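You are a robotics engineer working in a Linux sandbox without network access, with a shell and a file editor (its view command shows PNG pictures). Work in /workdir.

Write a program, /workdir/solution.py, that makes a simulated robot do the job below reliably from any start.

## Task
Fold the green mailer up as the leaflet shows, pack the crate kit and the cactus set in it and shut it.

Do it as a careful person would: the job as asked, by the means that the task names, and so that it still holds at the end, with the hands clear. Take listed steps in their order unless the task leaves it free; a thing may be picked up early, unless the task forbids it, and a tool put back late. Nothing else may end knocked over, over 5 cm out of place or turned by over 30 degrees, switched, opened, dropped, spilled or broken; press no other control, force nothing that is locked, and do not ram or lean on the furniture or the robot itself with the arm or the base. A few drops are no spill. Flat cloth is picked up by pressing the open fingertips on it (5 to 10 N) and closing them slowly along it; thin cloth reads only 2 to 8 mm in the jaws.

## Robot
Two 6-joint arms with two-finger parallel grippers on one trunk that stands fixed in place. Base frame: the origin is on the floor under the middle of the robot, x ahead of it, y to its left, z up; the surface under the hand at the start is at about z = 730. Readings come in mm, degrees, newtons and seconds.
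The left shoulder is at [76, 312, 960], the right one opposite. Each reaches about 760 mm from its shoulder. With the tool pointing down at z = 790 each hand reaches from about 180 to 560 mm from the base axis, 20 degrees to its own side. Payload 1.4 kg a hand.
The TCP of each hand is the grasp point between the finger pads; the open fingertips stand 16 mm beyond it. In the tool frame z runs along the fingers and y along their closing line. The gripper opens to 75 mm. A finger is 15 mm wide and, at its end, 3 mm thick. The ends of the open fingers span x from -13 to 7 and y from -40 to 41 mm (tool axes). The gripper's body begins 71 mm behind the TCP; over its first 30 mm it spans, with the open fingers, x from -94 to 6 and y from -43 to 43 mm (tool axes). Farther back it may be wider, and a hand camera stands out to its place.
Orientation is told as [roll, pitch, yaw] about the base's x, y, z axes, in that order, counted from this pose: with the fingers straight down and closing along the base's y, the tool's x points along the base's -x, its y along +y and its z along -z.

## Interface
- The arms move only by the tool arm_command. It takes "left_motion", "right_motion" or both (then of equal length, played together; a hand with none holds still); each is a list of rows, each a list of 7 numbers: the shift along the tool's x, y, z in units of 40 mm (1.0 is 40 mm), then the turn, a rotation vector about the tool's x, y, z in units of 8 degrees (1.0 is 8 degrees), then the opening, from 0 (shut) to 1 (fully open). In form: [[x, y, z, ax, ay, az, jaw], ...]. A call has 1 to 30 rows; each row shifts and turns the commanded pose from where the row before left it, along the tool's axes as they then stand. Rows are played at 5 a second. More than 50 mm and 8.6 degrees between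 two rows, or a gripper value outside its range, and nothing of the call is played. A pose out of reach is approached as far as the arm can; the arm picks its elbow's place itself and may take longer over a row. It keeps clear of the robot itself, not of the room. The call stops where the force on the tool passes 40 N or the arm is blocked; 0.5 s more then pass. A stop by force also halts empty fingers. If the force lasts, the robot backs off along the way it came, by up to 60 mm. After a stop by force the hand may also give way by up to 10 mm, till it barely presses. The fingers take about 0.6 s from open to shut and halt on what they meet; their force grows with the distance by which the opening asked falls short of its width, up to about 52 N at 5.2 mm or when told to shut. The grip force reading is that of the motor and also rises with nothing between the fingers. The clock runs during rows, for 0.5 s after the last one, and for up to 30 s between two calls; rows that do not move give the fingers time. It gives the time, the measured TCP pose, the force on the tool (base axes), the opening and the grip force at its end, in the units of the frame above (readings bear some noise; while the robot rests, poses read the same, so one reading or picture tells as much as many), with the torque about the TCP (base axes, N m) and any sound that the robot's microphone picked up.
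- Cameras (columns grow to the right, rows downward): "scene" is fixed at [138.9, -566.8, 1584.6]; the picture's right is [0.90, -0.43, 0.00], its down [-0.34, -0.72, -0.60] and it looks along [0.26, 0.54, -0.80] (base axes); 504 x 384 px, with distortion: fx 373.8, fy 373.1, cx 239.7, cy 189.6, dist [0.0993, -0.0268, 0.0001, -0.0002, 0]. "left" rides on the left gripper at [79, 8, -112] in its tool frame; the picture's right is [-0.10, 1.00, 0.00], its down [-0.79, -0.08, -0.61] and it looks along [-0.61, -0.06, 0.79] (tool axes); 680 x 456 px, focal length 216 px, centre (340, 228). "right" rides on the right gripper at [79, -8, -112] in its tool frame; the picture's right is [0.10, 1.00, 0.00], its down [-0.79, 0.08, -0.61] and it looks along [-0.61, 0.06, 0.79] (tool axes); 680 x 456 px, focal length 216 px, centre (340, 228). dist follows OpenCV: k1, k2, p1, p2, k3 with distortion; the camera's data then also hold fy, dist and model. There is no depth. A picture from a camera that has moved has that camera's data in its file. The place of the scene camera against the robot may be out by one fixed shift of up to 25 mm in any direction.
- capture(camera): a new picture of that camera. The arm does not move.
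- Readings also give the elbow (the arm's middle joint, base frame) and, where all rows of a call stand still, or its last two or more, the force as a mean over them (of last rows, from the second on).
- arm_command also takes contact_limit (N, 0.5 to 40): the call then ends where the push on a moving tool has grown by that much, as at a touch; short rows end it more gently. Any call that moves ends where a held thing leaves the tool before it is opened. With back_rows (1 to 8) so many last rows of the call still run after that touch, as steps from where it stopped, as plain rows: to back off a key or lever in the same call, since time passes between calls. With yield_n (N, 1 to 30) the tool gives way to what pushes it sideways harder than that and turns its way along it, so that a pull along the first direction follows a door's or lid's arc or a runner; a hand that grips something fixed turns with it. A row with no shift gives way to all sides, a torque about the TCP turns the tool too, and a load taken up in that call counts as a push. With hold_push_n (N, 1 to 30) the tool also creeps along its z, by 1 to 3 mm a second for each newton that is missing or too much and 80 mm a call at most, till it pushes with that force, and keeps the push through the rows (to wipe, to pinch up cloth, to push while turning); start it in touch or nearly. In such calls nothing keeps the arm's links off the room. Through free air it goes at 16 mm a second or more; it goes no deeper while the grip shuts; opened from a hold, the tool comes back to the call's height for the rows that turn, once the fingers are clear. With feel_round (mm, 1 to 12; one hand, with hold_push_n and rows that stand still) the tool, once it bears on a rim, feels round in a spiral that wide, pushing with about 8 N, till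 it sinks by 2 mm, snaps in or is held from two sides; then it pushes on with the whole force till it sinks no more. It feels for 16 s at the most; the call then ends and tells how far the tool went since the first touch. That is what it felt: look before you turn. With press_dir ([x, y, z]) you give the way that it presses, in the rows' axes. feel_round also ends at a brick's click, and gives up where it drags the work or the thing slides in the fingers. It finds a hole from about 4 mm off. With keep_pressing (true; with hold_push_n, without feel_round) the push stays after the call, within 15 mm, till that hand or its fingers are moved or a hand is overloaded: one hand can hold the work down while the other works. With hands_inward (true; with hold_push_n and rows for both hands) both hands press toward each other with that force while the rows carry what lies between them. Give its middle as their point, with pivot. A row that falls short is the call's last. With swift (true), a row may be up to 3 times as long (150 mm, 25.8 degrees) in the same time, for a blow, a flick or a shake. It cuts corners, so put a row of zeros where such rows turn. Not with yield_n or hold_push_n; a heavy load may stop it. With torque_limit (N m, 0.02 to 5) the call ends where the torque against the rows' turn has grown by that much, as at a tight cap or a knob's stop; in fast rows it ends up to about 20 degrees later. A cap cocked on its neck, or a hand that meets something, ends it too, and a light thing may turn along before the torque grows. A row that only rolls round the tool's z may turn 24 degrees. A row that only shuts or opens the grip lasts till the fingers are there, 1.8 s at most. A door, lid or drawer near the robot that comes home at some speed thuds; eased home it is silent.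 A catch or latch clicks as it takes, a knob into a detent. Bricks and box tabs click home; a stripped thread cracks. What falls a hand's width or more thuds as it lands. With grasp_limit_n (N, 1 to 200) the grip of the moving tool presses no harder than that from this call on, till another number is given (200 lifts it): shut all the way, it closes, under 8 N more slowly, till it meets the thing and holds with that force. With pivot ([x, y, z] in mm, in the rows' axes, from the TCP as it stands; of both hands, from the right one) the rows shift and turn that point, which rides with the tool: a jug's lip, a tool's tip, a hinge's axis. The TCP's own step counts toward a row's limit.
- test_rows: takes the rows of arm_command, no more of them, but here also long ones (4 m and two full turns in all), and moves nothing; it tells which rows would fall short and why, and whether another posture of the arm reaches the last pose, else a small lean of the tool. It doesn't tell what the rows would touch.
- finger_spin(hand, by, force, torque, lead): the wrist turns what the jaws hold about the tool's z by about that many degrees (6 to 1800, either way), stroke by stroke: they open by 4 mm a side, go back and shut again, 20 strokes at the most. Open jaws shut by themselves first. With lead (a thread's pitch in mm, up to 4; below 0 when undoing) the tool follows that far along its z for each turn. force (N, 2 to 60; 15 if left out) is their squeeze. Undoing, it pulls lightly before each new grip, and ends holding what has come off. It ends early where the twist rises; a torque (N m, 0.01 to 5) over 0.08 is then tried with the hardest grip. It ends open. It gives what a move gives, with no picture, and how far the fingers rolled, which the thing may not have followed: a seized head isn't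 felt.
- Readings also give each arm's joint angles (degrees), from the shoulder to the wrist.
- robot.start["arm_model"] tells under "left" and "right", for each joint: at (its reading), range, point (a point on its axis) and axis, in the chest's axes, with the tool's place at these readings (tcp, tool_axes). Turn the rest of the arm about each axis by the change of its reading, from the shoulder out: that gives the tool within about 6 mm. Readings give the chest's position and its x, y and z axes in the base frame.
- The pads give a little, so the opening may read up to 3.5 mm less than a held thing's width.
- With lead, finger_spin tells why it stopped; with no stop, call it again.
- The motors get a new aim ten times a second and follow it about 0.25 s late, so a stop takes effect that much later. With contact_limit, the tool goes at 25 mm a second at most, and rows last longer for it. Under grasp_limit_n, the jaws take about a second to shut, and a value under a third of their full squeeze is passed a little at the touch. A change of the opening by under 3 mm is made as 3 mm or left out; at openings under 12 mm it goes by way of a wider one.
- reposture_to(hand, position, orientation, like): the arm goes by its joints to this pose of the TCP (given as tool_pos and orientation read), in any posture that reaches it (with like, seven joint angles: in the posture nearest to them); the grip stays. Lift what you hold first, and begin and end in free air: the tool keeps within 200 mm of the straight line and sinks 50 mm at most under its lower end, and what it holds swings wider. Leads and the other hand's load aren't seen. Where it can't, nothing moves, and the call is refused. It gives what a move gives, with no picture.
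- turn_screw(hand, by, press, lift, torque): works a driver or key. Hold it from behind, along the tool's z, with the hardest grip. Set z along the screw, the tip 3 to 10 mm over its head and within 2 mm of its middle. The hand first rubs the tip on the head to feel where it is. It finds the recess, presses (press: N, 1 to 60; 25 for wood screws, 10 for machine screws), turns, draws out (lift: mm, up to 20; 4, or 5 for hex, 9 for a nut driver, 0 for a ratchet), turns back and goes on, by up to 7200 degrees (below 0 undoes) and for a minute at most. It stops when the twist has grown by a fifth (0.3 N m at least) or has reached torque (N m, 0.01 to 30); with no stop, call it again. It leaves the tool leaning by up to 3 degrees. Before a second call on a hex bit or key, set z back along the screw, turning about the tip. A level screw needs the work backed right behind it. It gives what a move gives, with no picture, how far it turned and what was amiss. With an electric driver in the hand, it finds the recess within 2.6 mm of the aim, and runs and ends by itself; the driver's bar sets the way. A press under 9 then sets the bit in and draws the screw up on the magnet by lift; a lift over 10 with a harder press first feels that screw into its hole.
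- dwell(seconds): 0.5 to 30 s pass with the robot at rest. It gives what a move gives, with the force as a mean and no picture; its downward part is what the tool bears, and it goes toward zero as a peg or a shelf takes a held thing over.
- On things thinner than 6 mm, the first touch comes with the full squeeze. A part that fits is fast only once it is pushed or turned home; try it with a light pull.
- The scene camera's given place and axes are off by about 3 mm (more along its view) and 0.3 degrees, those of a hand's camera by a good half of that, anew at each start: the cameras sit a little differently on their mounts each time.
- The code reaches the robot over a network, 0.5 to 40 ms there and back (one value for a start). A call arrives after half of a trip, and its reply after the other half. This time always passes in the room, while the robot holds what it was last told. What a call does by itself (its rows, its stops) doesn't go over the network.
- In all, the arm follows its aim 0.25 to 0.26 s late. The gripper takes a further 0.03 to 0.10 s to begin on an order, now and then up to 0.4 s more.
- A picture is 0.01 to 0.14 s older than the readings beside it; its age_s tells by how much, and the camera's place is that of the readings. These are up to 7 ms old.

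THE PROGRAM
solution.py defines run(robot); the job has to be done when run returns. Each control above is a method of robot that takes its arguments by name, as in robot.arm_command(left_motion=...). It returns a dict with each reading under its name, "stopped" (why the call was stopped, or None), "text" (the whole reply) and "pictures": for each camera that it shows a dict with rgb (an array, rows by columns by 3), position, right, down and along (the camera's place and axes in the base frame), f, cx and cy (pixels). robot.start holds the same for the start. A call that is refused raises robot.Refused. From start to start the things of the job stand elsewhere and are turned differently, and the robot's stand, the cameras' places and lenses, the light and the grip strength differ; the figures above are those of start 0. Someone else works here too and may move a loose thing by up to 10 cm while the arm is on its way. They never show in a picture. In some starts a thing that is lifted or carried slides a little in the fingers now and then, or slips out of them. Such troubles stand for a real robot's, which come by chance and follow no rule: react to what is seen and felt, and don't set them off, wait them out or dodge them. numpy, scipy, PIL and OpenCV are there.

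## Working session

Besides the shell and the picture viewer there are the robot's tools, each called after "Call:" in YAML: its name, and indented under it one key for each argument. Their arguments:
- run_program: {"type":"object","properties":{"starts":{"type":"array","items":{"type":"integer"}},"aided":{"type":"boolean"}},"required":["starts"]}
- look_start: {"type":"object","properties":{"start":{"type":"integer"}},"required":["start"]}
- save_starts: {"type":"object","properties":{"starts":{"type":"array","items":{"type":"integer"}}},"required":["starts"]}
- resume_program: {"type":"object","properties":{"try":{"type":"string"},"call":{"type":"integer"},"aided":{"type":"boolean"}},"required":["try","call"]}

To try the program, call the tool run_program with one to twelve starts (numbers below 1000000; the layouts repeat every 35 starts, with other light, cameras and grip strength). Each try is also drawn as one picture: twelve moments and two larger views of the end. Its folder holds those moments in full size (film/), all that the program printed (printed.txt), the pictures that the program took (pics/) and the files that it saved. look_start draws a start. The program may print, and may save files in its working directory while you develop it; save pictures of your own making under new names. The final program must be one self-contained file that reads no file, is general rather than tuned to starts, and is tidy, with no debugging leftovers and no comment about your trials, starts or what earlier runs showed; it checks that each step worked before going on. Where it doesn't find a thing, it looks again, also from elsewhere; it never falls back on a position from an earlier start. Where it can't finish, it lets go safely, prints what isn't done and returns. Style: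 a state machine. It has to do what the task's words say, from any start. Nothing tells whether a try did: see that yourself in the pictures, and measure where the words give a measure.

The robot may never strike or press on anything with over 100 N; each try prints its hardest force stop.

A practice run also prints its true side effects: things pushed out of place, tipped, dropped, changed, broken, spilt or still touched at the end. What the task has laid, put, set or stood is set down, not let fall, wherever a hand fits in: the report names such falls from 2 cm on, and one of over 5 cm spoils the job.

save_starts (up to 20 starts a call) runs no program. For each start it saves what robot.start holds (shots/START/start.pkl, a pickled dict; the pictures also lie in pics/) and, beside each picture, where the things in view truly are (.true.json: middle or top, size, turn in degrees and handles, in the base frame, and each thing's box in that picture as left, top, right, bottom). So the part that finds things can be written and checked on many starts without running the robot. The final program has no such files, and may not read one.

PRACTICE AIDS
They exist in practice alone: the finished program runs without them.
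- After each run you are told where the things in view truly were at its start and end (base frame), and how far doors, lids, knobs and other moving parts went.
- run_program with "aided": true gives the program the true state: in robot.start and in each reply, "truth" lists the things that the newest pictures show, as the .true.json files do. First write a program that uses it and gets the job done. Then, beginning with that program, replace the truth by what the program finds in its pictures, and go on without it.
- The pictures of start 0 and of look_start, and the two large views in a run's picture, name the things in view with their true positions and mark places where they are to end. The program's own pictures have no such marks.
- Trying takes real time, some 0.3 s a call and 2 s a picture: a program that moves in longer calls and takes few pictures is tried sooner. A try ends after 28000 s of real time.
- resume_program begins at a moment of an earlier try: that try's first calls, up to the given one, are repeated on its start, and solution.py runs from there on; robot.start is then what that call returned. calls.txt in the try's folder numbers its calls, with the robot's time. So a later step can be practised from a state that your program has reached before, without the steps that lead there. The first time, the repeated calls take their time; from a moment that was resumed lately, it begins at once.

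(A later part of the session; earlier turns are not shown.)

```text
start 383: the program ran to its end; ended at 1374 s after 674 calls; force stops 0; side effects: none; picture: runs/109_start383/film.png
truly, at the start (base frame, mm): green mailer middle [395.0, -97.0, 731.0], turned -110.0 degrees; crate kit middle [612.0, 54.0, 738.0], turned 92.0 degrees; green mailer inside top [398.0, -98.0, 733.0], turned -110.0 degrees; cactus set middle [549.0, -311.0, 738.0], turned 84.0 degrees; glazed roof panel middle [168.0, -710.0, 738.0], turned 180.0 degrees; stair tread middle [321.0, -720.0, 772.0], turned -180.0 degrees; green mailer right inner wall middle [335.0, -263.0, 731.0], turned to -0.0 degrees (shut 90.0, open 0.0); stair tread middle [418.0, -720.0, 772.0], turned -180.0 degrees; green mailer right wall top middle [345.0, -233.0, 731.0], turned to -0.0 degrees (shut 90.0, open 0.0); stair tread middle [321.0, -812.0, 772.0], turned -180.0 degrees; green mailer right outer wall middle [356.0, -203.0, 731.0], turned to -0.0 degrees (shut 90.0, open 0.0); newel post middle [520.0, -692.0, 769.0], turned 180.0 degrees; green mailer right front ear middle [289.0, -166.0, 731.0], turned to -0.0 degrees (shut 90.0, open 0.0); green mailer left inner wall middle [454.0, 69.0, 731.0], turned to -0.0 degrees (shut 90.0, open 0.0)
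truly, at the end (base frame, mm): green mailer left wall top middle [416.0, 92.0, 790.0], turned to 80.2 degrees (shut 90.0, open 0.0); green mailer right wall top middle [434.0, -67.0, 790.0], turned to 79.3 degrees (shut 90.0, open 0.0); green mailer left outer wall middle [416.0, 95.0, 761.0], turned to 89.6 degrees (shut 90.0, open 0.0); green mailer left inner wall middle [417.0, 88.0, 762.0], turned to 99.0 degrees (shut 90.0, open 0.0); green mailer right outer wall middle [434.0, -71.0, 761.0], turned to 89.6 degrees (shut 90.0, open 0.0); green mailer left lid wing middle [419.0, 82.0, 767.0], turned to 94.6 degrees (shut 90.0, open 0.0); green mailer right inner wall middle [433.0, -64.0, 763.0], turned to 99.8 degrees (shut 90.0, open 0.0); stair tread middle [321.0, -720.0, 772.0], turned -180.0 degrees; glazed roof panel middle [168.0, -710.0, 738.0], turned 180.0 degrees; stair tread middle [418.0, -720.0, 772.0], turned -180.0 degrees; green mailer front wall middle [376.0, 7.0, 760.0], turned to 89.1 degrees (shut 90.0, open 0.0); newel post middle [520.0, -692.0, 769.0], turned 180.0 degrees; green mailer lid middle [425.0, 12.0, 787.0], turned to 91.2 degrees (shut 90.0, open 0.0)
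truly, parts that move: green mailer right inner wall turns from 90 (shut) to 0 (open) degrees: -0 at the start, -0.3 to 119.5 on the way, 99.8 at the end; green mailer right wall top turns from 90 (shut) to 0 (open) degrees: -0 at the start, -0.3 to 89.6 on the way, 79.3 at the end; green mailer right outer wall turns from 90 (shut) to 0 (open) degrees: -0 at the start, -4.4 to 90.4 on the way, 89.6 at the end; green mailer right front ear turns from 90 (shut) to 0 (open) degrees: -0 at the start, -13 to 151.9 on the way, 89.4 at the end; green mailer left inner wall turns from 90 (shut) to 0 (open) degrees: -0 at the start, -0 to 117.4 on the way, 99 at the end; green mailer right back ear turns from 90 (shut) to 0 (open) degrees: 0 at the start, -15 to 155 on the way, 89.4 at the end; green mailer right lid wing turns from 90 (shut) to 0 (open) degrees: 0 at the start, 0 to 156.3 on the way, 93.1 at the end; green mailer front wall turns from 90 (shut) to 0 (open) degrees: 0 at the start, 0 to 141 on the way, 89.1 at the end
The mailer is packed and shut.

start 384: the program ran to its end; ended at 1387 s after 662 calls; force stops 0; side effects: none; picture: runs/109_start384/film.png
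truly, at the start (base frame, mm): green mailer middle [372.0, 53.0, 731.0], turned -61.0 degrees; crate kit middle [451.0, 270.0, 738.0], turned -177.0 degrees; green mailer inside top [376.0, 55.0, 733.0], turned -61.0 degrees; cactus set middle [582.0, -120.0, 738.0], turned -104.0 degrees; green mailer left wall top middle [301.0, 179.0, 731.0], turned to -0.0 degrees (shut 90.0, open 0.0); green mailer left outer wall middle [317.0, 151.0, 731.0], turned to 0.0 degrees (shut 90.0, open 0.0); green mailer left inner wall middle [286.0, 206.0, 731.0], turned to -0.0 degrees (shut 90.0, open 0.0); green mailer left front ear middle [256.0, 103.0, 731.0], turned to -0.0 degrees (shut 90.0, open 0.0); green mailer left back ear middle [389.0, 178.0, 731.0], turned to 0.0 degrees (shut 90.0, open 0.0); green mailer front wall middle [305.0, 15.0, 731.0], turned to 0.0 degrees (shut 90.0, open 0.0); green mailer back wall middle [440.0, 91.0, 731.0], turned to -0.0 degrees (shut 90.0, open 0.0); stair tread middle [271.0, -620.0, 772.0], turned -180.0 degrees; green mailer left lid wing middle [460.0, 209.0, 731.0], turned to 0.0 degrees (shut 90.0, open 0.0); stair tread middle [368.0, -620.0, 772.0], turned -180.0 degrees; newel post middle [470.0, -592.0, 769.0], turned 180.0 degrees; green mailer lid middle [506.0, 128.0, 731.0], turned to -0.0 degrees (shut 90.0, open 0.0)
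truly, at the end (base frame, mm): stair tread middle [271.0, -620.0, 772.0], turned -180.0 degrees; stair tread middle [368.0, -620.0, 772.0], turned -180.0 degrees; newel post middle [470.0, -592.0, 769.0], turned 180.0 degrees; glazed roof panel middle [118.0, -610.0, 738.0], turned 180.0 degrees; green mailer right wall top middle [419.0, -79.0, 790.0], turned to 83.5 degrees (shut 90.0, open 0.0); pole sleeve middle [520.0, -592.0, 763.0], turned 180.0 degrees; green mailer left wall top middle [411.0, 81.0, 790.0], turned to 84.9 degrees (shut 90.0, open 0.0); green mailer right outer wall middle [419.0, -83.0, 761.0], turned to 89.5 degrees (shut 90.0, open 0.0); green mailer left outer wall middle [410.0, 84.0, 761.0], turned to 89.5 degrees (shut 90.0, open 0.0); green mailer right inner wall middle [419.0, -76.0, 762.0], turned to 95.7 degrees (shut 90.0, open 0.0); green mailer left inner wall middle [411.0, 77.0, 762.0], turned to 94.4 degrees (shut 90.0, open 0.0); green mailer left lid wing middle [412.0, 72.0, 766.0], turned to 92.5 degrees (shut 90.0, open 0.0); stair tread middle [271.0, -712.0, 772.0], turned -180.0 degrees; stair tread middle [368.0, -712.0, 772.0], turned -180.0 degrees; green mailer front wall middle [366.0, -2.0, 760.0], turned to 89.1 degrees (shut 90.0, open 0.0); green mailer lid middle [415.0, 1.0, 787.0], turned to 91.4 degrees (shut 90.0, open 0.0)
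truly, parts that move: green mailer left wall top turns from 90 (shut) to 0 (open) degrees: -0 at the start, -0 to 98.9 on the way, 84.9 at the end; green mailer left outer wall turns from 90 (shut) to 0 (open) degrees: 0 at the start, 0 to 90.4 on the way, 89.5 at the end; green mailer left inner wall turns from 90 (shut) to 0 (open) degrees: -0 at the start, -0 to 114.2 on the way, 94.4 at the end; green mailer left front ear turns from 90 (shut) to 0 (open) degrees: -0 at the start, -11 to 151.5 on the way, 89.4 at the end; green mailer left back ear turns from 90 (shut) to 0 (open) degrees: 0 at the start, -16.8 to 172 on the way, 89.4 at the end; green mailer front wall turns from 90 (shut) to 0 (open) degrees: 0 at the start, 0 to 140.1 on the way, 89.1 at the end; green mailer back wall turns from 90 (shut) to 0 (open) degrees: -0 at the start, -0.4 to 144.3 on the way, 91.3 at the end; green mailer left lid wing turns from 90 (shut) to 0 (open) degrees: 0 at the start, -2.8 to 156.5 on the way, 92.5 at the end
The mailer is packed and shut.

start 395: the program ran to its end; ended at 1388 s after 684 calls; force stops 0; side effects: none; picture: runs/109_start395/film.png
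truly, at the start (base frame, mm): green mailer middle [444.0, -80.0, 731.0], turned -71.0 degrees; crate kit middle [647.0, 142.0, 738.0], turned -100.0 degrees; green mailer inside top [447.0, -79.0, 733.0], turned -71.0 degrees; cactus set middle [683.0, -336.0, 738.0], turned -42.0 degrees; stair tread middle [371.0, -720.0, 772.0], turned -180.0 degrees; glazed roof panel middle [218.0, -710.0, 738.0], turned 180.0 degrees; stair tread middle [468.0, -720.0, 772.0], turned -180.0 degrees; stair tread middle [371.0, -812.0, 772.0], turned -180.0 degrees; newel post middle [570.0, -692.0, 769.0], turned 180.0 degrees; stair tread middle [468.0, -812.0, 772.0], turned -180.0 degrees; pole sleeve middle [620.0, -692.0, 763.0], turned 180.0 degrees; green mailer left inner wall middle [386.0, 86.0, 731.0], turned to -0.0 degrees (shut 90.0, open 0.0); green mailer right inner wall middle [501.0, -247.0, 731.0], turned to -0.0 degrees (shut 90.0, open 0.0); green mailer right front ear middle [405.0, -201.0, 731.0], turned to -0.0 degrees (shut 90.0, open 0.0)
truly, at the end (base frame, mm): green mailer left wall top middle [409.0, 75.0, 790.0], turned to 81.7 degrees (shut 90.0, open 0.0); green mailer left outer wall middle [409.0, 79.0, 761.0], turned to 89.6 degrees (shut 90.0, open 0.0); green mailer left inner wall middle [409.0, 71.0, 762.0], turned to 97.5 degrees (shut 90.0, open 0.0); green mailer right wall top middle [410.0, -85.0, 790.0], turned to 77.0 degrees (shut 90.0, open 0.0); green mailer right outer wall middle [410.0, -88.0, 761.0], turned to 89.7 degrees (shut 90.0, open 0.0); glazed roof panel middle [218.0, -710.0, 738.0], turned 180.0 degrees; green mailer right inner wall middle [410.0, -81.0, 763.0], turned to 102.1 degrees (shut 90.0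, open 0.0); stair tread middle [371.0, -720.0, 772.0], turned -180.0 degrees; green mailer front wall middle [361.0, -5.0, 760.0], turned to 89.1 degrees (shut 90.0, open 0.0); green mailer tuck flap middle [364.0, -5.0, 760.0], turned to 88.3 degrees (shut 90.0, open 0.0); green mailer lid middle [410.0, -5.0, 787.0], turned to 91.2 degrees (shut 90.0, open 0.0); stair tread middle [468.0, -720.0, 772.0], turned -180.0 degrees
truly, parts that move: green mailer left inner wall turns from 90 (shut) to 0 (open) degrees: -0 at the start, -0 to 117.5 on the way, 97.5 at the end; green mailer right inner wall turns from 90 (shut) to 0 (open) degrees: -0 at the start, -0 to 118.2 on the way, 102.1 at the end; green mailer right front ear turns from 90 (shut) to 0 (open) degrees: -0 at the start, -11.1 to 153.8 on the way, 89.4 at the end; green mailer right wall top turns from 90 (shut) to 0 (open) degrees: -0 at the start, -0 to 90.6 on the way, 77 at the end; green mailer right outer wall turns from 90 (shut) to 0 (open) degrees: -0 at the start, -2 to 90.4 on the way, 89.7 at the end; green mailer front wall turns from 90 (shut) to 0 (open) degrees: 0 at the start, 0 to 140.1 on the way, 89.1 at the end; green mailer left wall top turns from 90 (shut) to 0 (open) degrees: -0 at the start, -0 to 98.9 on the way, 81.7 at the end; green mailer right back ear turns from 90 (shut) to 0 (open) degrees: 0 at the start, -16.2 to 152.9 on the way, 89.4 at the end
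At 1081 s, trying to fold the tuck: the card does not stay folded.
The mailer is packed and shut.
```

```bash
cd /workdir && cat tmp/ends.py && python3 tmp/ends.py 109; cmp solution.py clean_109.py && echo same
```

```text
import cv2,numpy as np,glob,sys
ims=[]
for d in sorted(glob.glob(f'runs/{sys.argv[1]}_*')):
    P=sorted(glob.glob(d+'/pics/*.png'),key=lambda p:int(p.split('/')[-1].split('_')[0]))
    row=[]
    for cam in ('left','right'):
        im=cv2.imread([p for p in P if cam in p.split('/')[-1]][-1])[::-1,::-1];f=im.astype(float)
        g=((f[...,1]-f[...,2])/(f.sum(-1)+20)>.06).astype(np.uint8);g=cv2.morphologyEx(g,cv2.MORPH_OPEN,np.ones((5,5)))
        n,l,st,c=cv2.connectedComponentsWithStats(g);k=1+st[1:,4].argmax();x,y=c[k]
        cr=cv2.getRectSubPix(np.ascontiguousarray(im),(170,130),(float(x),float(y)));cr=(255*(cr/255.)**.7).astype(np.uint8)
        row.append(cv2.resize(cr,(255,195),interpolation=cv2.INTER_CUBIC))
    im=np.hstack(row);cv2.putText(im,d[-3:],(4,16),0,.55,(0,255,255),2);ims.append(im)
while len(ims)%3: ims.append(ims[0]*0)
cv2.imwrite('tmp/a.png',np.vstack([np.hstack(ims[k:k+3]) for k in range(0,len(ims),3)]))
same
```

View /workdir/tmp/a.png

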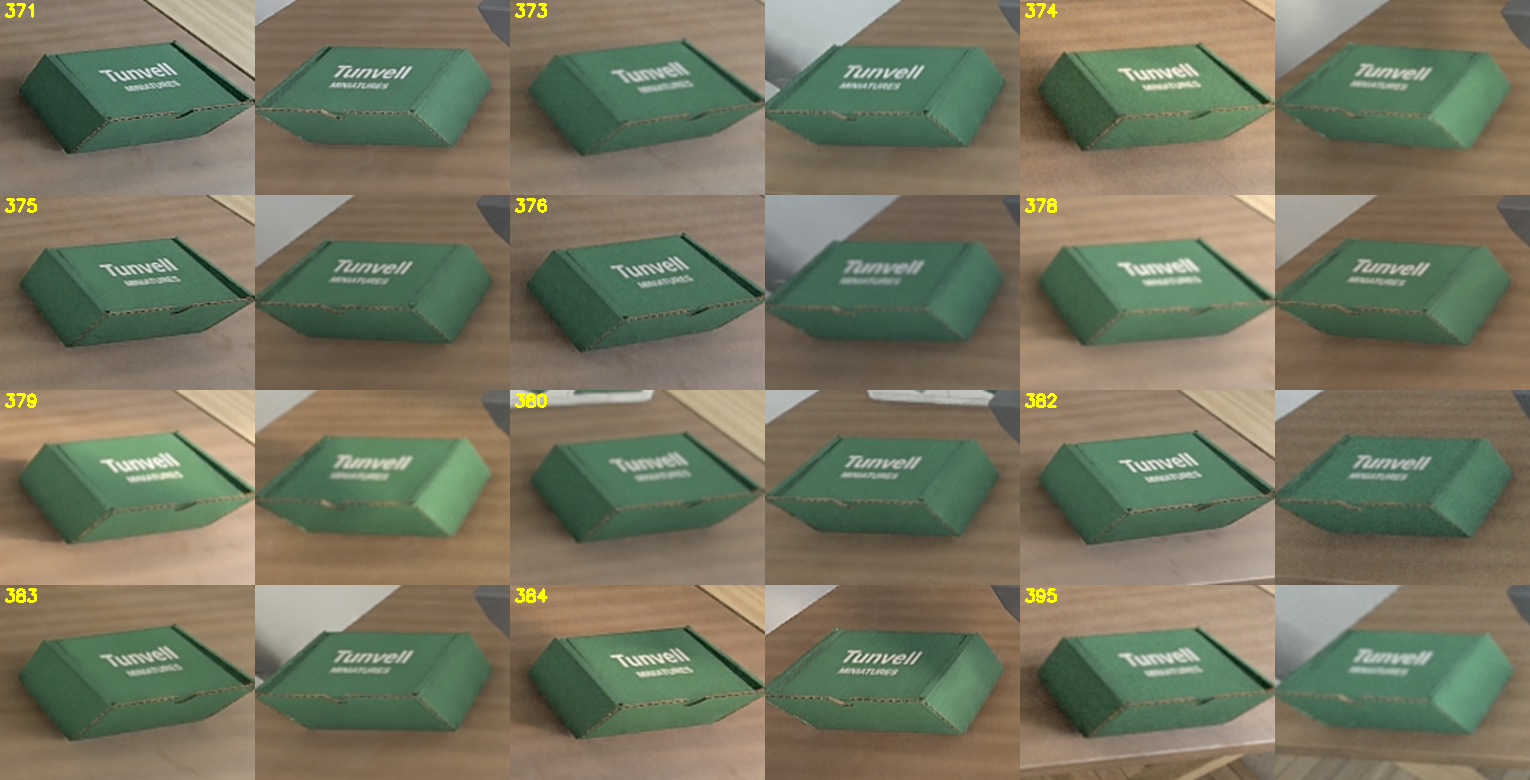

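```bash
cd /workdir && cat > tmp/inside.py <<'EOF'
import cv2,numpy as np,glob,sys,json
ims=[]
for d in sorted(glob.glob(f'runs/{sys.argv[1]}_*')):
    P=sorted([p for p in glob.glob(d+'/pics/*.png') if 'scene' not in p],key=lambda p:int(p.split('/')[-1].split('_')[0]))
    best=(0,None,None)
    for p in P[len(P)*2//3:]:
        im=cv2.imread(p);f=im.astype(float);s=f.sum(-1)+20
        pink=(((f[...,2]-f[...,1])/s>.15)&((f[...,0]-f[...,1])/s>.03)).astype(np.uint8)
        g=((f[...,1]-f[...,2])/s>.06).astype(np.float32)
        if pink.sum()<40: continue
        y,x=np.median(np.argwhere(pink),0).astype(int);around=g[max(0,y-55):y+55,max(0,x-55):x+55].mean()
        if around>.35 and pink.sum()>best[0]: best=(pink.sum(),im,(x,y))
    if best[1] is None: print(d,'none');continue
    cr=cv2.getRectSubPix(best[1],(230,170),tuple(map(float,best[2])));cr=cv2.resize((255*(cr/255.)**.6).astype(np.uint8),(345,255))
    cv2.putText(cr,d[-3:],(4,16),0,.55,(0,255,255),2);ims.append(cr)
while len(ims)%4: ims.append(ims[0]*0)
cv2.imwrite('tmp/a.png',np.vstack([np.hstack(ims[k:k+4]) for k in range(0,len(ims),4)]))
EOF
python3 tmp/inside.py 109
```

```text
(no output)
```

View /workdir/tmp/a.png

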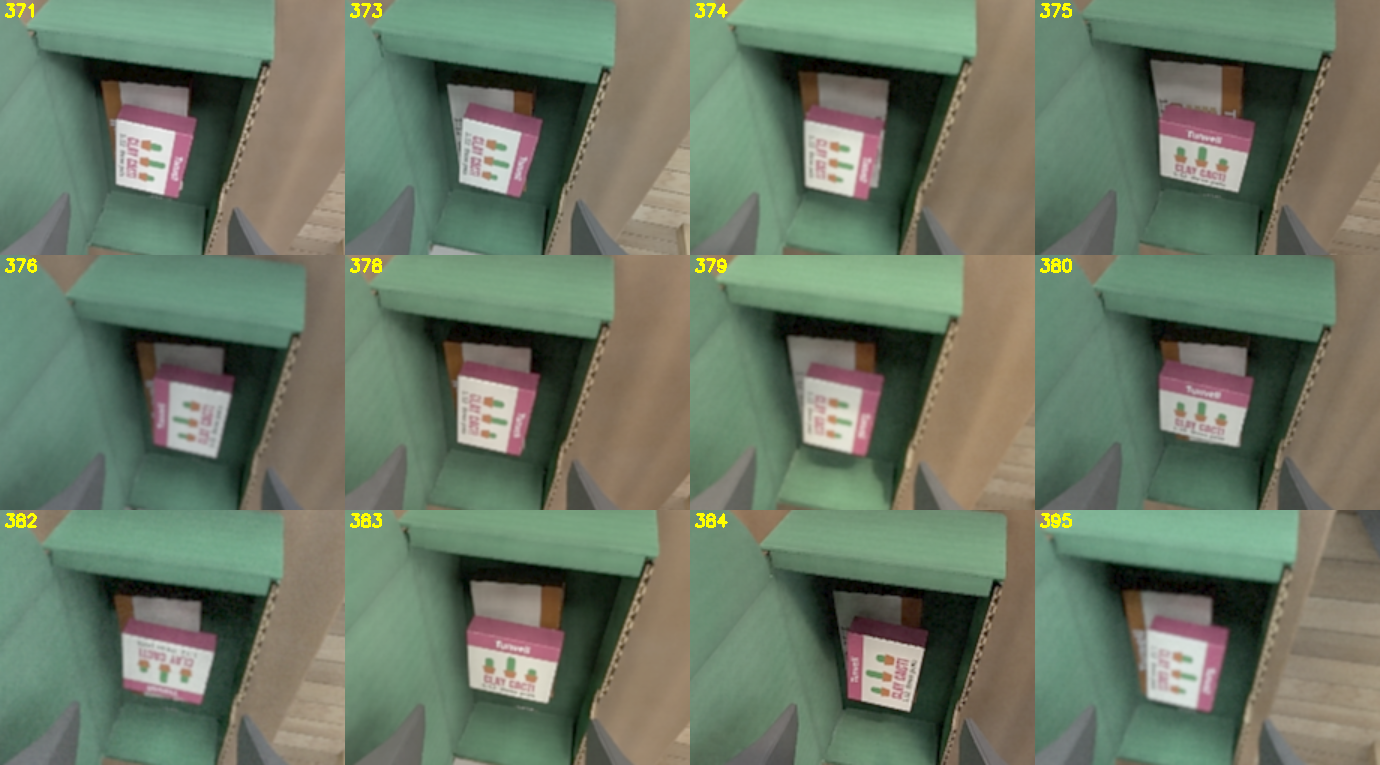

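```bash
cd /workdir && grep -n "def fold_front" -B45 -A50 solution.py; grep -n "" runs/109_start378/calls.txt | sed -n 85,135p | cut -c1-60 | paste - - -
```

```text
1222-        hand, _ = self.stroke([[first, first + shift]], [0.0], 70, 12)
1223-        self.box.place = self.box.place + shift * 0.75
1224-        return hand
1225-
1226-    def swing(self, spin, middle, doubts):
1227-        """Turns the blank by pushing one of its edges, best one that takes its middle toward the place wanted."""
1228-        box, paths, ends, s = self.box, [], [], np.sign(spin)
1229-        for u, v, *way in PUSHES:
1230-            spot, way = vec(s * u, v, 0), vec(s * way[0], way[1], 0)
1231-            centre = box.at(*(WEIGHT + GYRATION ** 2 / np.cross(spot - WEIGHT, way)[2] * np.cross(EZ, way)))
1232-            paths.append([centre + turn(EZ, t) @ (box.at(*spot) - centre) for t in np.linspace(-3 * s, spin + 2.5 * s, 5)])
1233-            ends.append(Mailer(np.r_[(centre + turn(EZ, spin) @ (box.at(0, 0, 0) - centre))[:2], box.place[2] + spin]))
1234-        hand, number = self.stroke(paths, doubts + [0.15 * np.linalg.norm(end.at(*MIDDLE) - middle) for end in ends], 0, 4)
1235-        box.place = ends[number].place
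1236-        return hand, number
1237-
1238-    def overlook(self, hand):
1239-        """Finds the flat blank from above."""
1240-        x, y, _ = self.box.at(*MIDDLE)
1241-        tip = vec(np.clip(x - 70, 340, 420), np.clip(y, -60, 60) + 60 * hand.arm.sign, TABLE_Z + 110)
1242-        hand.go(Way(tip, hand.arm.reaching(tip, -10), joints=True), free=True)
1243-        self.views = [self.rig.look(hand.side)]
1244-        self.box.search(self.views, 48, 16)
1245-        share = self.box.fit(self.views)
1246-        if share < SURE:
1247-            raise Trouble("the blank is not where it was slid to")
1248-
1249-    def bring(self, goal, slack=1):
1250-        """Slides the flat blank to a place, turning it about its middle; wide turns are made midway between the packs."""
1251-        between = np.clip(np.mean([pack.place[1] for pack in self.packs]), -110, 110)
1252-        doubts = np.zeros(len(PUSHES))
1253-        for _ in range(30):
1254-            spin = wrap(goal[2] - self.box.place[2])
1255-            middle = Mailer(goal).at(*MIDDLE) + EY * between * (abs(spin) > 45)
1256-            shift = (middle - self.box.at(*MIDDLE))[:2]
1257-            if np.linalg.norm(shift) > (40 if abs(spin) > 3 * slack else 12 * slack):
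1258-                self.overlook(self.drag(shift))
1259-            elif abs(spin) > 3 * slack:
1260-                hand, number = self.swing(np.clip(spin, -24, 24), middle, doubts)
1261-                self.overlook(hand)
1262-                doubts[number] += 8 * (abs(wrap(goal[2] - spin - self.box.place[2])) < 0.3 * min(abs(spin), 24))
1263-            else:
1264-                return
1265-        raise Trouble("the blank does not slide into place")
1266-
1267:    def fold_front(self):
1268-        if self.box.angle["front"] < 20:
1269-            self.bring(self.flat_place, 2 if self.box.place[0] > 345 else 1)
1270-        if self.box.angle["front"] < 11:
1271-            self.peel_front()
1272-        self.flip_front()
1273-
1274-    def peel_front(self):
1275-        actor, R = self.right, lean(0, 25, 90)
1276-        self.left.park()
1277-        actor.go(*actor.travel(vec(60, -80, 50), R, OPEN, 60), free=True)
1278-        self.observe(["right"])
1279-        ahead = np.interp(self.box.place[0], (335, 368), (6, 2))  # keeps the arm's aim off the robot's stand
1280-        actor.peel((58, -HALF_V), (0, -1), FRONT_V - HALF_V, R, 48, 23, ahead)
1281-        self.box.angle["front"] = 14
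1282-        self.observe(["right"], {"front": (0, 40)})
1283-        if self.box.angle["front"] < 9:
1284-            raise Trouble("the front wall does not lift")
1285-
1286-    def flip_front(self):
1287-        actor, holder, box = self.right, self.left, self.box
1288-        R = lean(8, 28, 90)
1289-        holder.press(60, 24, lean(3), OPEN, 24, 75)
1290-
1291-        def contact(angle):
1292-            out, over = vec(0, -cos(angle), sin(angle)), vec(0, sin(angle), cos(angle))
1293-            hinge = vec(60, -HALF_V, CARD / 2)
1294-            if angle < 80:
1295-                spot = hinge + 57.5 * out - 15 * EZ + vec(0, 2, 0)
1296-                spot[2] = max(spot[2], heel(R) + 0.5)
1297-            else:
1298-                spot = hinge + 43 * out - 1.5 * over - EZ * heel(R) * cos(angle)
1299-            return spot, 3.6 * over - out * np.interp(angle, (30, 60), (5, 0))
1300-
1301-        first = box.angle["front"]
1302-        spot, push = contact(first)
1303-        actor.go(*actor.travel(spot + vec(0, -7, 0), R, OPEN, 45 + 0.5 * first, -1), actor.to(spot, finger=-1, speed=4),
1304-                 actor.to(push=vec(0, 5, 0), finger=-1, rows=2))
1305-        angles = [t for t in (25, 35, 45, 55, 65, 80, 95, 110, 125, 136, 146) if t > first]
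1306-        actor.go(*[actor.to(spot, R, push=push, finger=-1, speed=8) for spot, push in map(contact, angles)])
1307-        aim = angles[-1]
1308-        for _ in range(5):  # as far as the ears let it go without bending back
1309-            _, v, w = actor.where(-1)
1310-            aim += np.clip(2 * (138.5 - np.degrees(np.arctan2(w - CARD / 2, -v - HALF_V))), -4, min(8, 166 - aim))
1311-            actor.go(actor.to(contact(aim)[0], finger=-1, rows=3))
1312-        self.rig.wait(13)
1313-        box.angle["front"] = 85
1314-        actor.go(*[actor.to(contact(t)[0], push=NO_PUSH, finger=-1, speed=12) for t in (140, 120, 100, 80)],
1315-                 actor.to(vec(60, -75, 60), finger=-1))
1316-        holder.park()
1317-        actor.park()
85:85 158.4 s arm_command	86:86 159.1 s arm_command	87:87 160.8 s arm_command
88:88 162.6 s arm_command	89:89 164.3 s dwell	90:90 164.3 s capture
91:91 168.5 s arm_command	92:92 170.2 s dwell	93:93 170.2 s capture
94:94 171.9 s arm_command	95:95 172.7 s arm_command	96:96 174.2 s arm_command
97:97 176.1 s arm_command	98:98 179.9 s arm_command	99:99 182.4 s arm_command
100:100 183.2 s arm_command	101:101 184.9 s dwell	102:102 184.9 s capture
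103:103 185.9 s reposture_to	104:104 186.6 s reposture_to	105:105 188.2 s arm_command
106:106 189.1 s arm_command	107:107 190.1 s arm_command	108:108 191.0 s arm_command
109:109 191.9 s arm_command	110:110 195.7 s arm_command	111:111 196.4 s reposture_to
112:112 198.1 s dwell	113:113 198.1 s capture	114:114 198.2 s capture
115:115 198.2 s capture	116:116 205.5 s arm_command	117:117 207.2 s dwell
118:118 207.2 s capture	119:119 208.9 s arm_command	120:120 209.7 s arm_command
121:121 210.5 s arm_command	122:122 211.3 s arm_command	123:123 212.9 s arm_command
124:124 214.8 s arm_command	125:125 218.3 s arm_command	126:126 220.8 s arm_command
127:127 221.6 s arm_command	128:128 223.3 s dwell	129:129 223.3 s capture
130:130 224.2 s reposture_to	131:131 225.0 s reposture_to	132:132 226.5 s arm_command
133:133 227.5 s arm_command	134:134 228.4 s arm_command	135:135 229.3 s arm_command
```

```bash
cd /workdir && ls runs/109_start378/pics/*right.png | sed 's/.*\///' | tr '\n' ' ' | cut -c1-600; echo; grep -l "does not lift" runs/*/printed.txt | while read f; do echo $f $(grep -c "does not lift" $f); done | tail -20; for d in runs/08[2-9]* runs/090*; do [ -f $d/log.txt ] && grep -m1 -A1 " pinch " $d/log.txt | sed 's/::.*|/|/' | tr '\n' ' ' | cut -c1-190 | sed "s#^#${d#runs/} #"; done | tail -24
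```

```text
000_right.png 040_right.png 043_right.png 047_right.png 051_right.png 054_right.png 058_right.png 062_right.png 081_right.png 092_right.png 112_right.png 116_right.png 126_right.png 139_right.png 143_right.png 156_right.png 169_right.png 173_right.png 185_right.png 198_right.png 202_right.png 211_right.png 224_right.png 228_right.png 239_right.png 258_right.png 299_right.png 305_right.png 326_right.png 354_right.png 384_right.png 391_right.png 413_right.png 419_right.png 426_right.png 441_right.png 450_right.png 464_right.png 493_right.png 507_right.png 532_right.png 548_right.png 576_right.pn

runs/078_start130/printed.txt 1
runs/078_start133/printed.txt 1
runs/109_start378/printed.txt 4
087_start242 74 pinch 6.7 r:(62,-41,3) e(3,0,-2) F(3,-6,24) g67 |353,4,-92 75 rolled r:(59,-38,3) e(1,2,-6) F(5,-5,23) g60 |354,4,-92 
088_start212 76 pinch 13.8 r:(62,-47,2) e(3,-5,-2) F(1,-4,24) g63 |385,7,-91 77 rolled r:(61,-47,2) e(4,-3,-9) F(4,-5,21) g54 |386,7,-91 
088_start216 88 pinch 13.9 r:(59,-43,3) e(1,-3,-2) F(2,-5,24) g66 |392,-14,-90 89 rolled r:(57,-47,2) e(-1,-3,-8) F(3,-7,23) g54 |393,-14,-91 
088_start219 81 pinch 10.0 r:(59,-45,3) e(2,-4,-2) F(4,-5,26) g66 |385,-3,-89 82 rolled r:(60,-44,3) e(2,-0,-7) F(3,-3,22) g54 |388,-2,-89 
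088_start221 103 pinch 9.8 r:(62,-46,3) e(3,-4,-1) F(3,-4,26) g62 |339,7,-92 104 rolled r:(58,-40,2) e(0,3,-9) F(4,-7,23) g54 |347,9,-92 
088_start223 127 pinch 11.5 r:(61,-46,4) e(3,-4,-0) F(2,-4,24) g63 |345,11,-89 128 rolled r:(61,-43,3) e(3,15,-20) F(2,-5,15) g16 |349,11,-88 
088_start229 82 pinch 10.0 r:(59,-45,3) e(2,-3,-2) F(2,-5,26) g64 |336,7,-90 83 rolled r:(58,-42,1) e(0,0,-8) F(2,-10,20) g58 |336,7,-90 
088_start232 85 pinch 9.7 r:(58,-48,2) e(1,-7,-2) F(5,-3,24) g63 |367,-8,-92 86 rolled r:(56,-47,4) e(-1,-4,-6) F(3,-4,22) g54 |369,-8,-92 
088_start240 98 pinch 8.0 r:(58,-45,3) e(-0,-4,-2) F(3,-2,21) g64 |351,-4,-91 99 rolled r:(57,-45,0) e(-0,1,-12) F(3,-3,20) g48 |353,-4,-91 
088_start241 80 pinch 11.7 r:(60,-46,2) e(2,-4,-3) F(3,-4,24) g65 |411,10,-90 81 rolled r:(61,-42,1) e(3,0,-9) F(2,-3,22) g56 |414,11,-90 
088_start242 74 pinch 13.3 r:(59,-42,3) e(2,-1,-3) F(4,-5,22) g66 |354,4,-92 75 rolled r:(56,-41,3) e(-2,1,-6) F(4,-4,24) g58 |355,5,-92 
088_start244 98 pinch 9.2 r:(58,-47,1) e(-1,-7,-3) F(2,-3,23) g67 |371,1,-90 99 rolled r:(59,-42,-0) e(1,0,-10) F(1,-3,19) g55 |374,2,-90 
090_start202 101 pinch 13.5 r:(56,-47,3) e(-1,-6,-1) F(1,-3,24) g66 |406,6,-90 102 rolled r:(60,-45,2) e(2,-1,-8) F(2,-1,19) g54 |409,6,-90 
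090_start219 104 pinch 7.1 r:(58,-44,2) e(2,-4,-3) F(2,-3,25) g67 |384,-2,-89 105 rolled r:(59,-44,3) e(1,-1,-7) F(4,-4,23) g54 |387,-2,-88 
090_start221 126 pinch 10.2 r:(60,-45,3) e(2,-4,-1) F(4,-5,25) g64 |337,8,-92 127 rolled r:(59,-42,2) e(1,-1,-8) F(2,-7,20) g58 |337,8,-92 
090_start224 169 pinch 14.2 r:(60,-42,3) e(3,-1,-3) F(3,-4,25) g67 |384,10,-88 170 rolled r:(59,-39,3) e(1,2,-6) F(3,-5,22) g60 |385,10,-88 
090_start229 105 pinch 10.0 r:(60,-44,3) e(1,-4,-2) F(3,-6,26) g65 |336,8,-91 106 rolled r:(59,-41,1) e(1,0,-8) F(3,-9,21) g59 |337,9,-90 
090_start232 114 pinch 8.8 r:(59,-48,3) e(0,-7,-1) F(6,-5,26) g63 |357,-9,-92 115 rolled r:(55,-46,3) e(-3,4,-13) F(2,-2,20) g37 |359,-8,-92 
090_start241 102 pinch 11.8 r:(58,-46,2) e(1,-4,-3) F(2,-4,24) g65 |411,10,-89 103 rolled r:(59,-41,1) e(1,0,-8) F(3,-5,22) g58 |412,10,-89 
090_start248 93 pinch 6.7 r:(54,-47,4) e(-3,-6,-0) F(4,-1,24) g65 |397,-9,-89 94 rolled r:(54,-45,3) e(-3,6,-13) F(3,-3,19) g36 |398,-9,-89 
090_start249 104 pinch 14.8 r:(58,-43,2) e(1,-3,-3) F(1,-3,23) g67 |390,0,-90 105 rolled r:(58,-42,2) e(1,0,-8) F(1,-2,20) g55 |393,1,-89 
090_start250 109 pinch 8.1 r:(57,-46,4) e(0,-4,-0) F(6,-5,26) g63 |352,-7,-90 110 rolled r:(55,-46,4) e(-3,-2,-6) F(2,-5,21) g54 |354,-7,-91 
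090_start251 105 pinch 13.6 r:(60,-44,3) e(3,-2,-2) F(2,-5,24) g65 |388,-8,-90 106 rolled r:(58,-46,3) e(0,-3,-7) F(4,-6,22) g54 |390,-8,-90 
090_start252 97 pinch 14.3 r:(61,-45,1) e(3,-3,-4) F(5,-6,24) g65 |391,5,-91 98 rolled r:(59,-43,2) e(1,0,-8) F(2,-3,21) g54 |395,6,-91 
```

```bash
cd /workdir && python3 - <<'EOF'
import cv2,numpy as np
ims=[]
for n in (112,116,126,156,185,211,239,258):
    im=cv2.imread(f'runs/109_start378/pics/{n:03d}_right.png');im=(255*(im/255.)**.7).astype(np.uint8)
    cr=cv2.resize(im[20:260,160:520],(480,320));cv2.putText(cr,str(n),(4,16),0,.55,(0,255,255),2);ims.append(cr)
ims.append(ims[0]*0)
cv2.imwrite('tmp/a.png',np.vstack([np.hstack(ims[k:k+3]) for k in range(0,9,3)]))
EOF
sed -n 135,215p runs/109_start378/calls.txt | awk '{printf "%s:%s ",$1,substr($4,1,3)}'
```

```text
135:arm 136:arm 137:arm 138:rep 139:dwe 140:cap 141:cap 142:cap 143:arm 144:dwe 145:cap 146:arm 147:arm 148:arm 149:arm 150:arm 151:arm 152:arm 153:arm 154:arm 155:dwe 156:cap 157:rep 158:rep 159:arm 160:arm 161:arm 162:arm 163:arm 164:arm 165:rep 166:dwe 167:cap 168:cap 169:cap 170:arm 171:dwe 172:cap 173:arm 174:arm 175:arm 176:arm 177:arm 178:arm 179:dwe 180:cap 181:rep 182:rep 183:arm 184:arm 185:arm 186:arm 187:arm 188:arm 189:rep 190:dwe 191:cap 192:cap 193:cap 194:arm 195:dwe 196:cap 197:arm 198:arm 199:arm 200:arm 201:arm 202:dwe 203:arm 204:arm 205:dwe 206:cap 207:arm 208:arm 209:arm 210:arm 211:arm 212:arm 213:arm 214:arm 215:dwe 
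```

View /workdir/tmp/a.png

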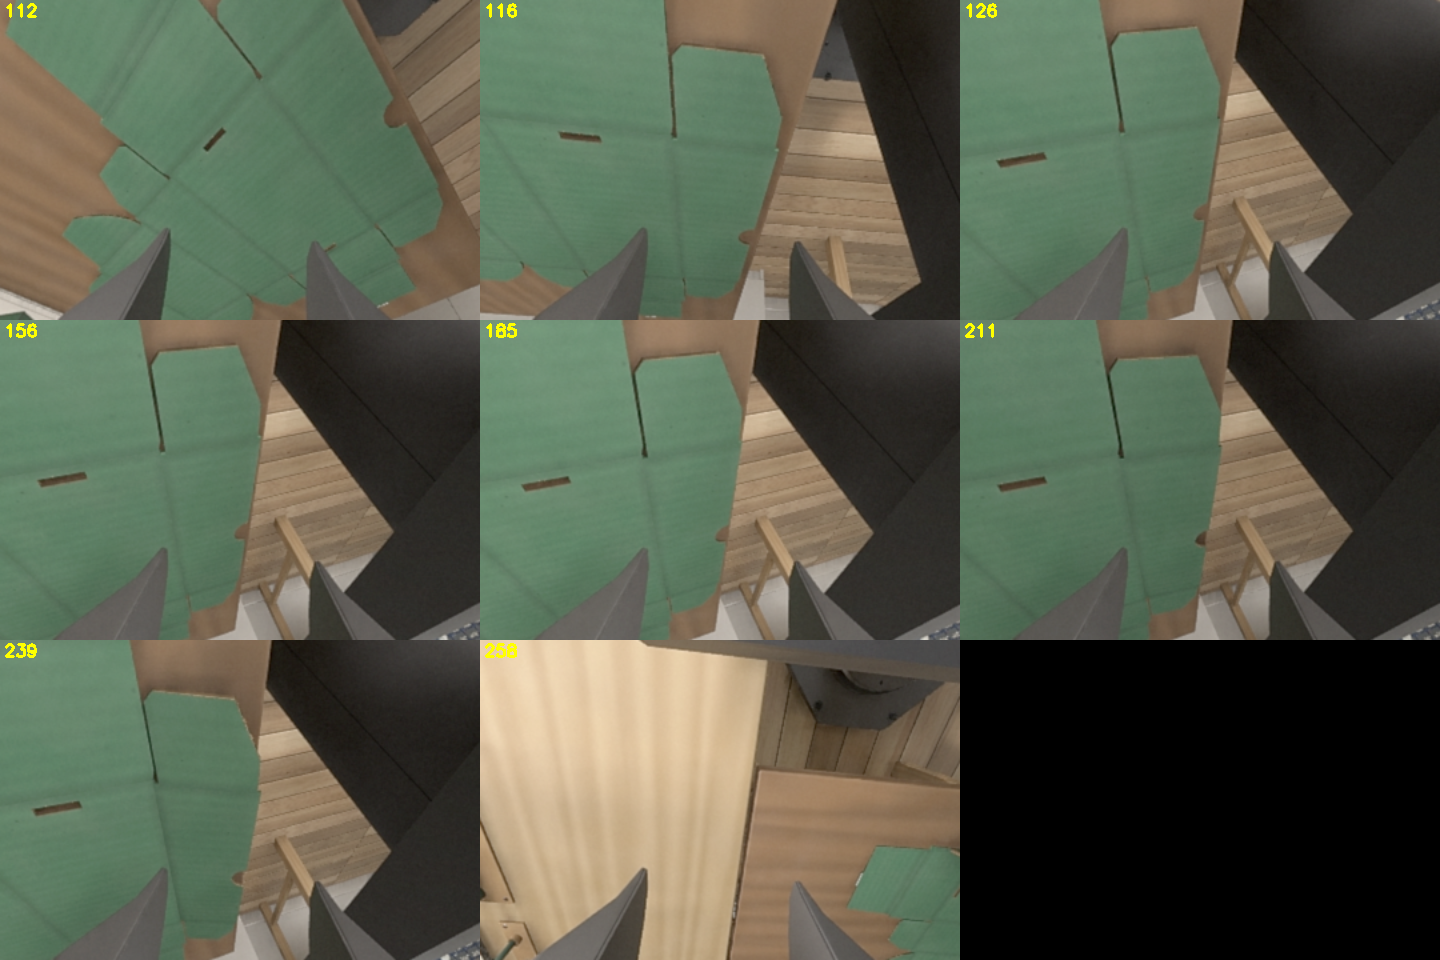

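```bash
cd /workdir && cmp solution.py clean_109.py && echo same && wc solution.py && python3 -m py_compile solution.py && echo compiled && grep -nE "open\(|pickle|\.json|truth|imwrite|np\.save|np\.load|import " solution.py; echo ---; grep -niE "#.*(trial|start [0-9]|run [0-9]|debug|todo|earlier)" solution.py; echo ---; sed -n 1,40p solution.py; echo ...; tail -90 solution.py
```

```text
same
  2104  13839 111114 solution.py
compiled
2:import re
3:from collections import namedtuple
4:from contextlib import suppress
5:from functools import partial
7:import cv2
8:import numpy as np
9:from scipy.optimize import least_squares, minimize
---
---
"""Folds a roll-end mailer, packs two small boxes in it and shuts it."""
import re
from collections import namedtuple
from contextlib import suppress
from functools import partial

import cv2
import numpy as np
from scipy.optimize import least_squares, minimize

# ---------------------------------------------------------------- geometry
TABLE_Z = 730.0
TIP = 16.0  # the fingertips stand this far beyond the TCP
DOWN = np.diag([-1.0, 1.0, -1.0])
EX, EY, EZ = np.eye(3)
HANDS = ("left", "right")


class Trouble(Exception):
    """A step that did not work."""


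def vec(*a):
    return np.array(a, float)


def unit(v):
    v = np.asarray(v, float)
    return v / np.linalg.norm(v)


def rotv(v):
    """Rotation matrix of a rotation vector in radians."""
    return cv2.Rodrigues(np.asarray(v, float))[0]


def logm(R):
    return cv2.Rodrigues(np.ascontiguousarray(R))[0].ravel()


...
            if self.observe(["left", "right", "scene"], ranges) < LIKELY:
                raise Trouble("the mailer is not in sight")

    def stand_clear(self):
        """Sets down and lets go of whatever is held, and takes both hands away, the one that holds the mailer last."""
        def attempt(hand, move):
            try:
                move()
            except self.mishaps:
                self.rig.halt(hand.side)

        for side in HANDS:
            self.rig.halt(side)
        (carrier, ways), self.set_down = self.set_down or (None, ()), None
        if carrier and carrier.arm.gap > 0.8:
            attempt(carrier, lambda: carrier.go(*ways))
        for hand in sorted((self.left, self.right), key=lambda hand: hand is self.holder):
            if not hand.parked():
                attempt(hand, lambda: hand.go(Way(jaw=min(1.0, (hand.arm.gap + 32) / OPEN), rows=5)))
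                for _ in range(3):
                    attempt(hand, lambda: hand.go(hand.back(28)))
                attempt(hand, lambda: hand.go(*hand.rise(130)))
                attempt(hand, lambda: hand.park(0))

    def states(self):
        def folded(name, least):
            return lambda: self.box.angle[name] > least

        walls, lid = {"back": (60, 95), "front": (60, 92)}, {"lid": (-15, 25)}
        states = [State("find the blank", self.find), State("clear the way", self.clear_way),
                  State("slide the blank into place", lambda: self.bring(self.flat_place), {}),
                  State("fold the front wall", self.fold_front, {"front": (0, 105)}, folded("front", 72), 7),
                  State("fold the back wall", self.fold_back, {"back": (-5, 105), "front": (50, 95), "lid": (-10, 30)},
                        lambda: self.back_set and self.box.angle["back"] > 70, 6)]
        for side, end in (("right", "back"), ("left", "back"), ("left", "front"), ("right", "front")):
            name = "%s %s ear" % (side, end)
            states.append(State("fold the " + name, partial(self.fold_ear, side, end), {**walls, name: (-70, 115)}, folded(name, 76)))
        for side in ("right", "left"):
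            outer = {side + " outer": (0, 95), **walls}
            states.append(State("raise the %s side" % side, partial(self.raise_side, side), outer, folded(side + " outer", 22)))
            states.append(State("roll the %s side" % side, partial(self.roll_side, side),
                                outer, lambda side=side: side in self.locked))
        for pack in self.packs:
            states.append(State("pack the " + pack.name, partial(self.stow, pack), {}, lambda pack=pack: pack in self.packed, 5, False))
        states.append(State("fold the tuck", self.fold_tuck, {"tuck": (-15, 90), **lid}, folded("tuck", 40)))
        for side in ("right", "left"):
            name = side + " wing"
            states.append(State("fold the " + name, partial(self.fold_wing, side), {name: (-15, 120), **lid}, folded(name, 84)))
        states.append(State("tip the lid", self.tip_lid, {"lid": (-5, 45), "tuck": (30, 95)}, folded("lid", 14)))
        return states + [State("shut the lid", self.shut_lid, {"lid": (0, 94), "tuck": (20, 98)}, folded("lid", 82))]

    def pass_through(self, state):
        """Acts, looks, and acts again until the state's work is seen to be done; gives what went wrong, or None."""
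        trouble, lost = None, False
        for _ in range(state.tries):
            try:
                if lost:
                    self.survey(state.ranges)
                    if state.worked and state.worked():
                        return None
                if state.at_home and self.box.angle["back"] > 70 and self.box.angle["lid"] < 18:
                    self.shift_to(self.home)
                if state.ranges is not None and len(self.locked) < 2:
                    self.keep_clear()
                state.action()
                if state.worked is None:
                    return None
                self.survey({k: span for k, span in state.ranges.items() if k.split()[0] not in self.locked or "wing" in k})
                if state.worked():
                    return None
                trouble, lost = "the card does not stay folded", False
            except self.mishaps as mishap:
                trouble, lost = str(mishap), state.ranges is not None
                self.stand_clear()
            print("At %.0f s, trying to %s: %s." % (self.rig.reply["t"], state.name, trouble))
        return trouble

    def work(self):
        """Runs the state machine: a state is left for the next one only once its work is done."""
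        states = self.states()
        for number, state in enumerate(states):
            trouble = self.pass_through(state)
            if trouble:
                print("Not done: %s (%s)." % ("; ".join(s.name for s in states[number:]), trouble))
                return
        print("The mailer is packed and shut.")


def run(robot):
    Job(robot).work()
```

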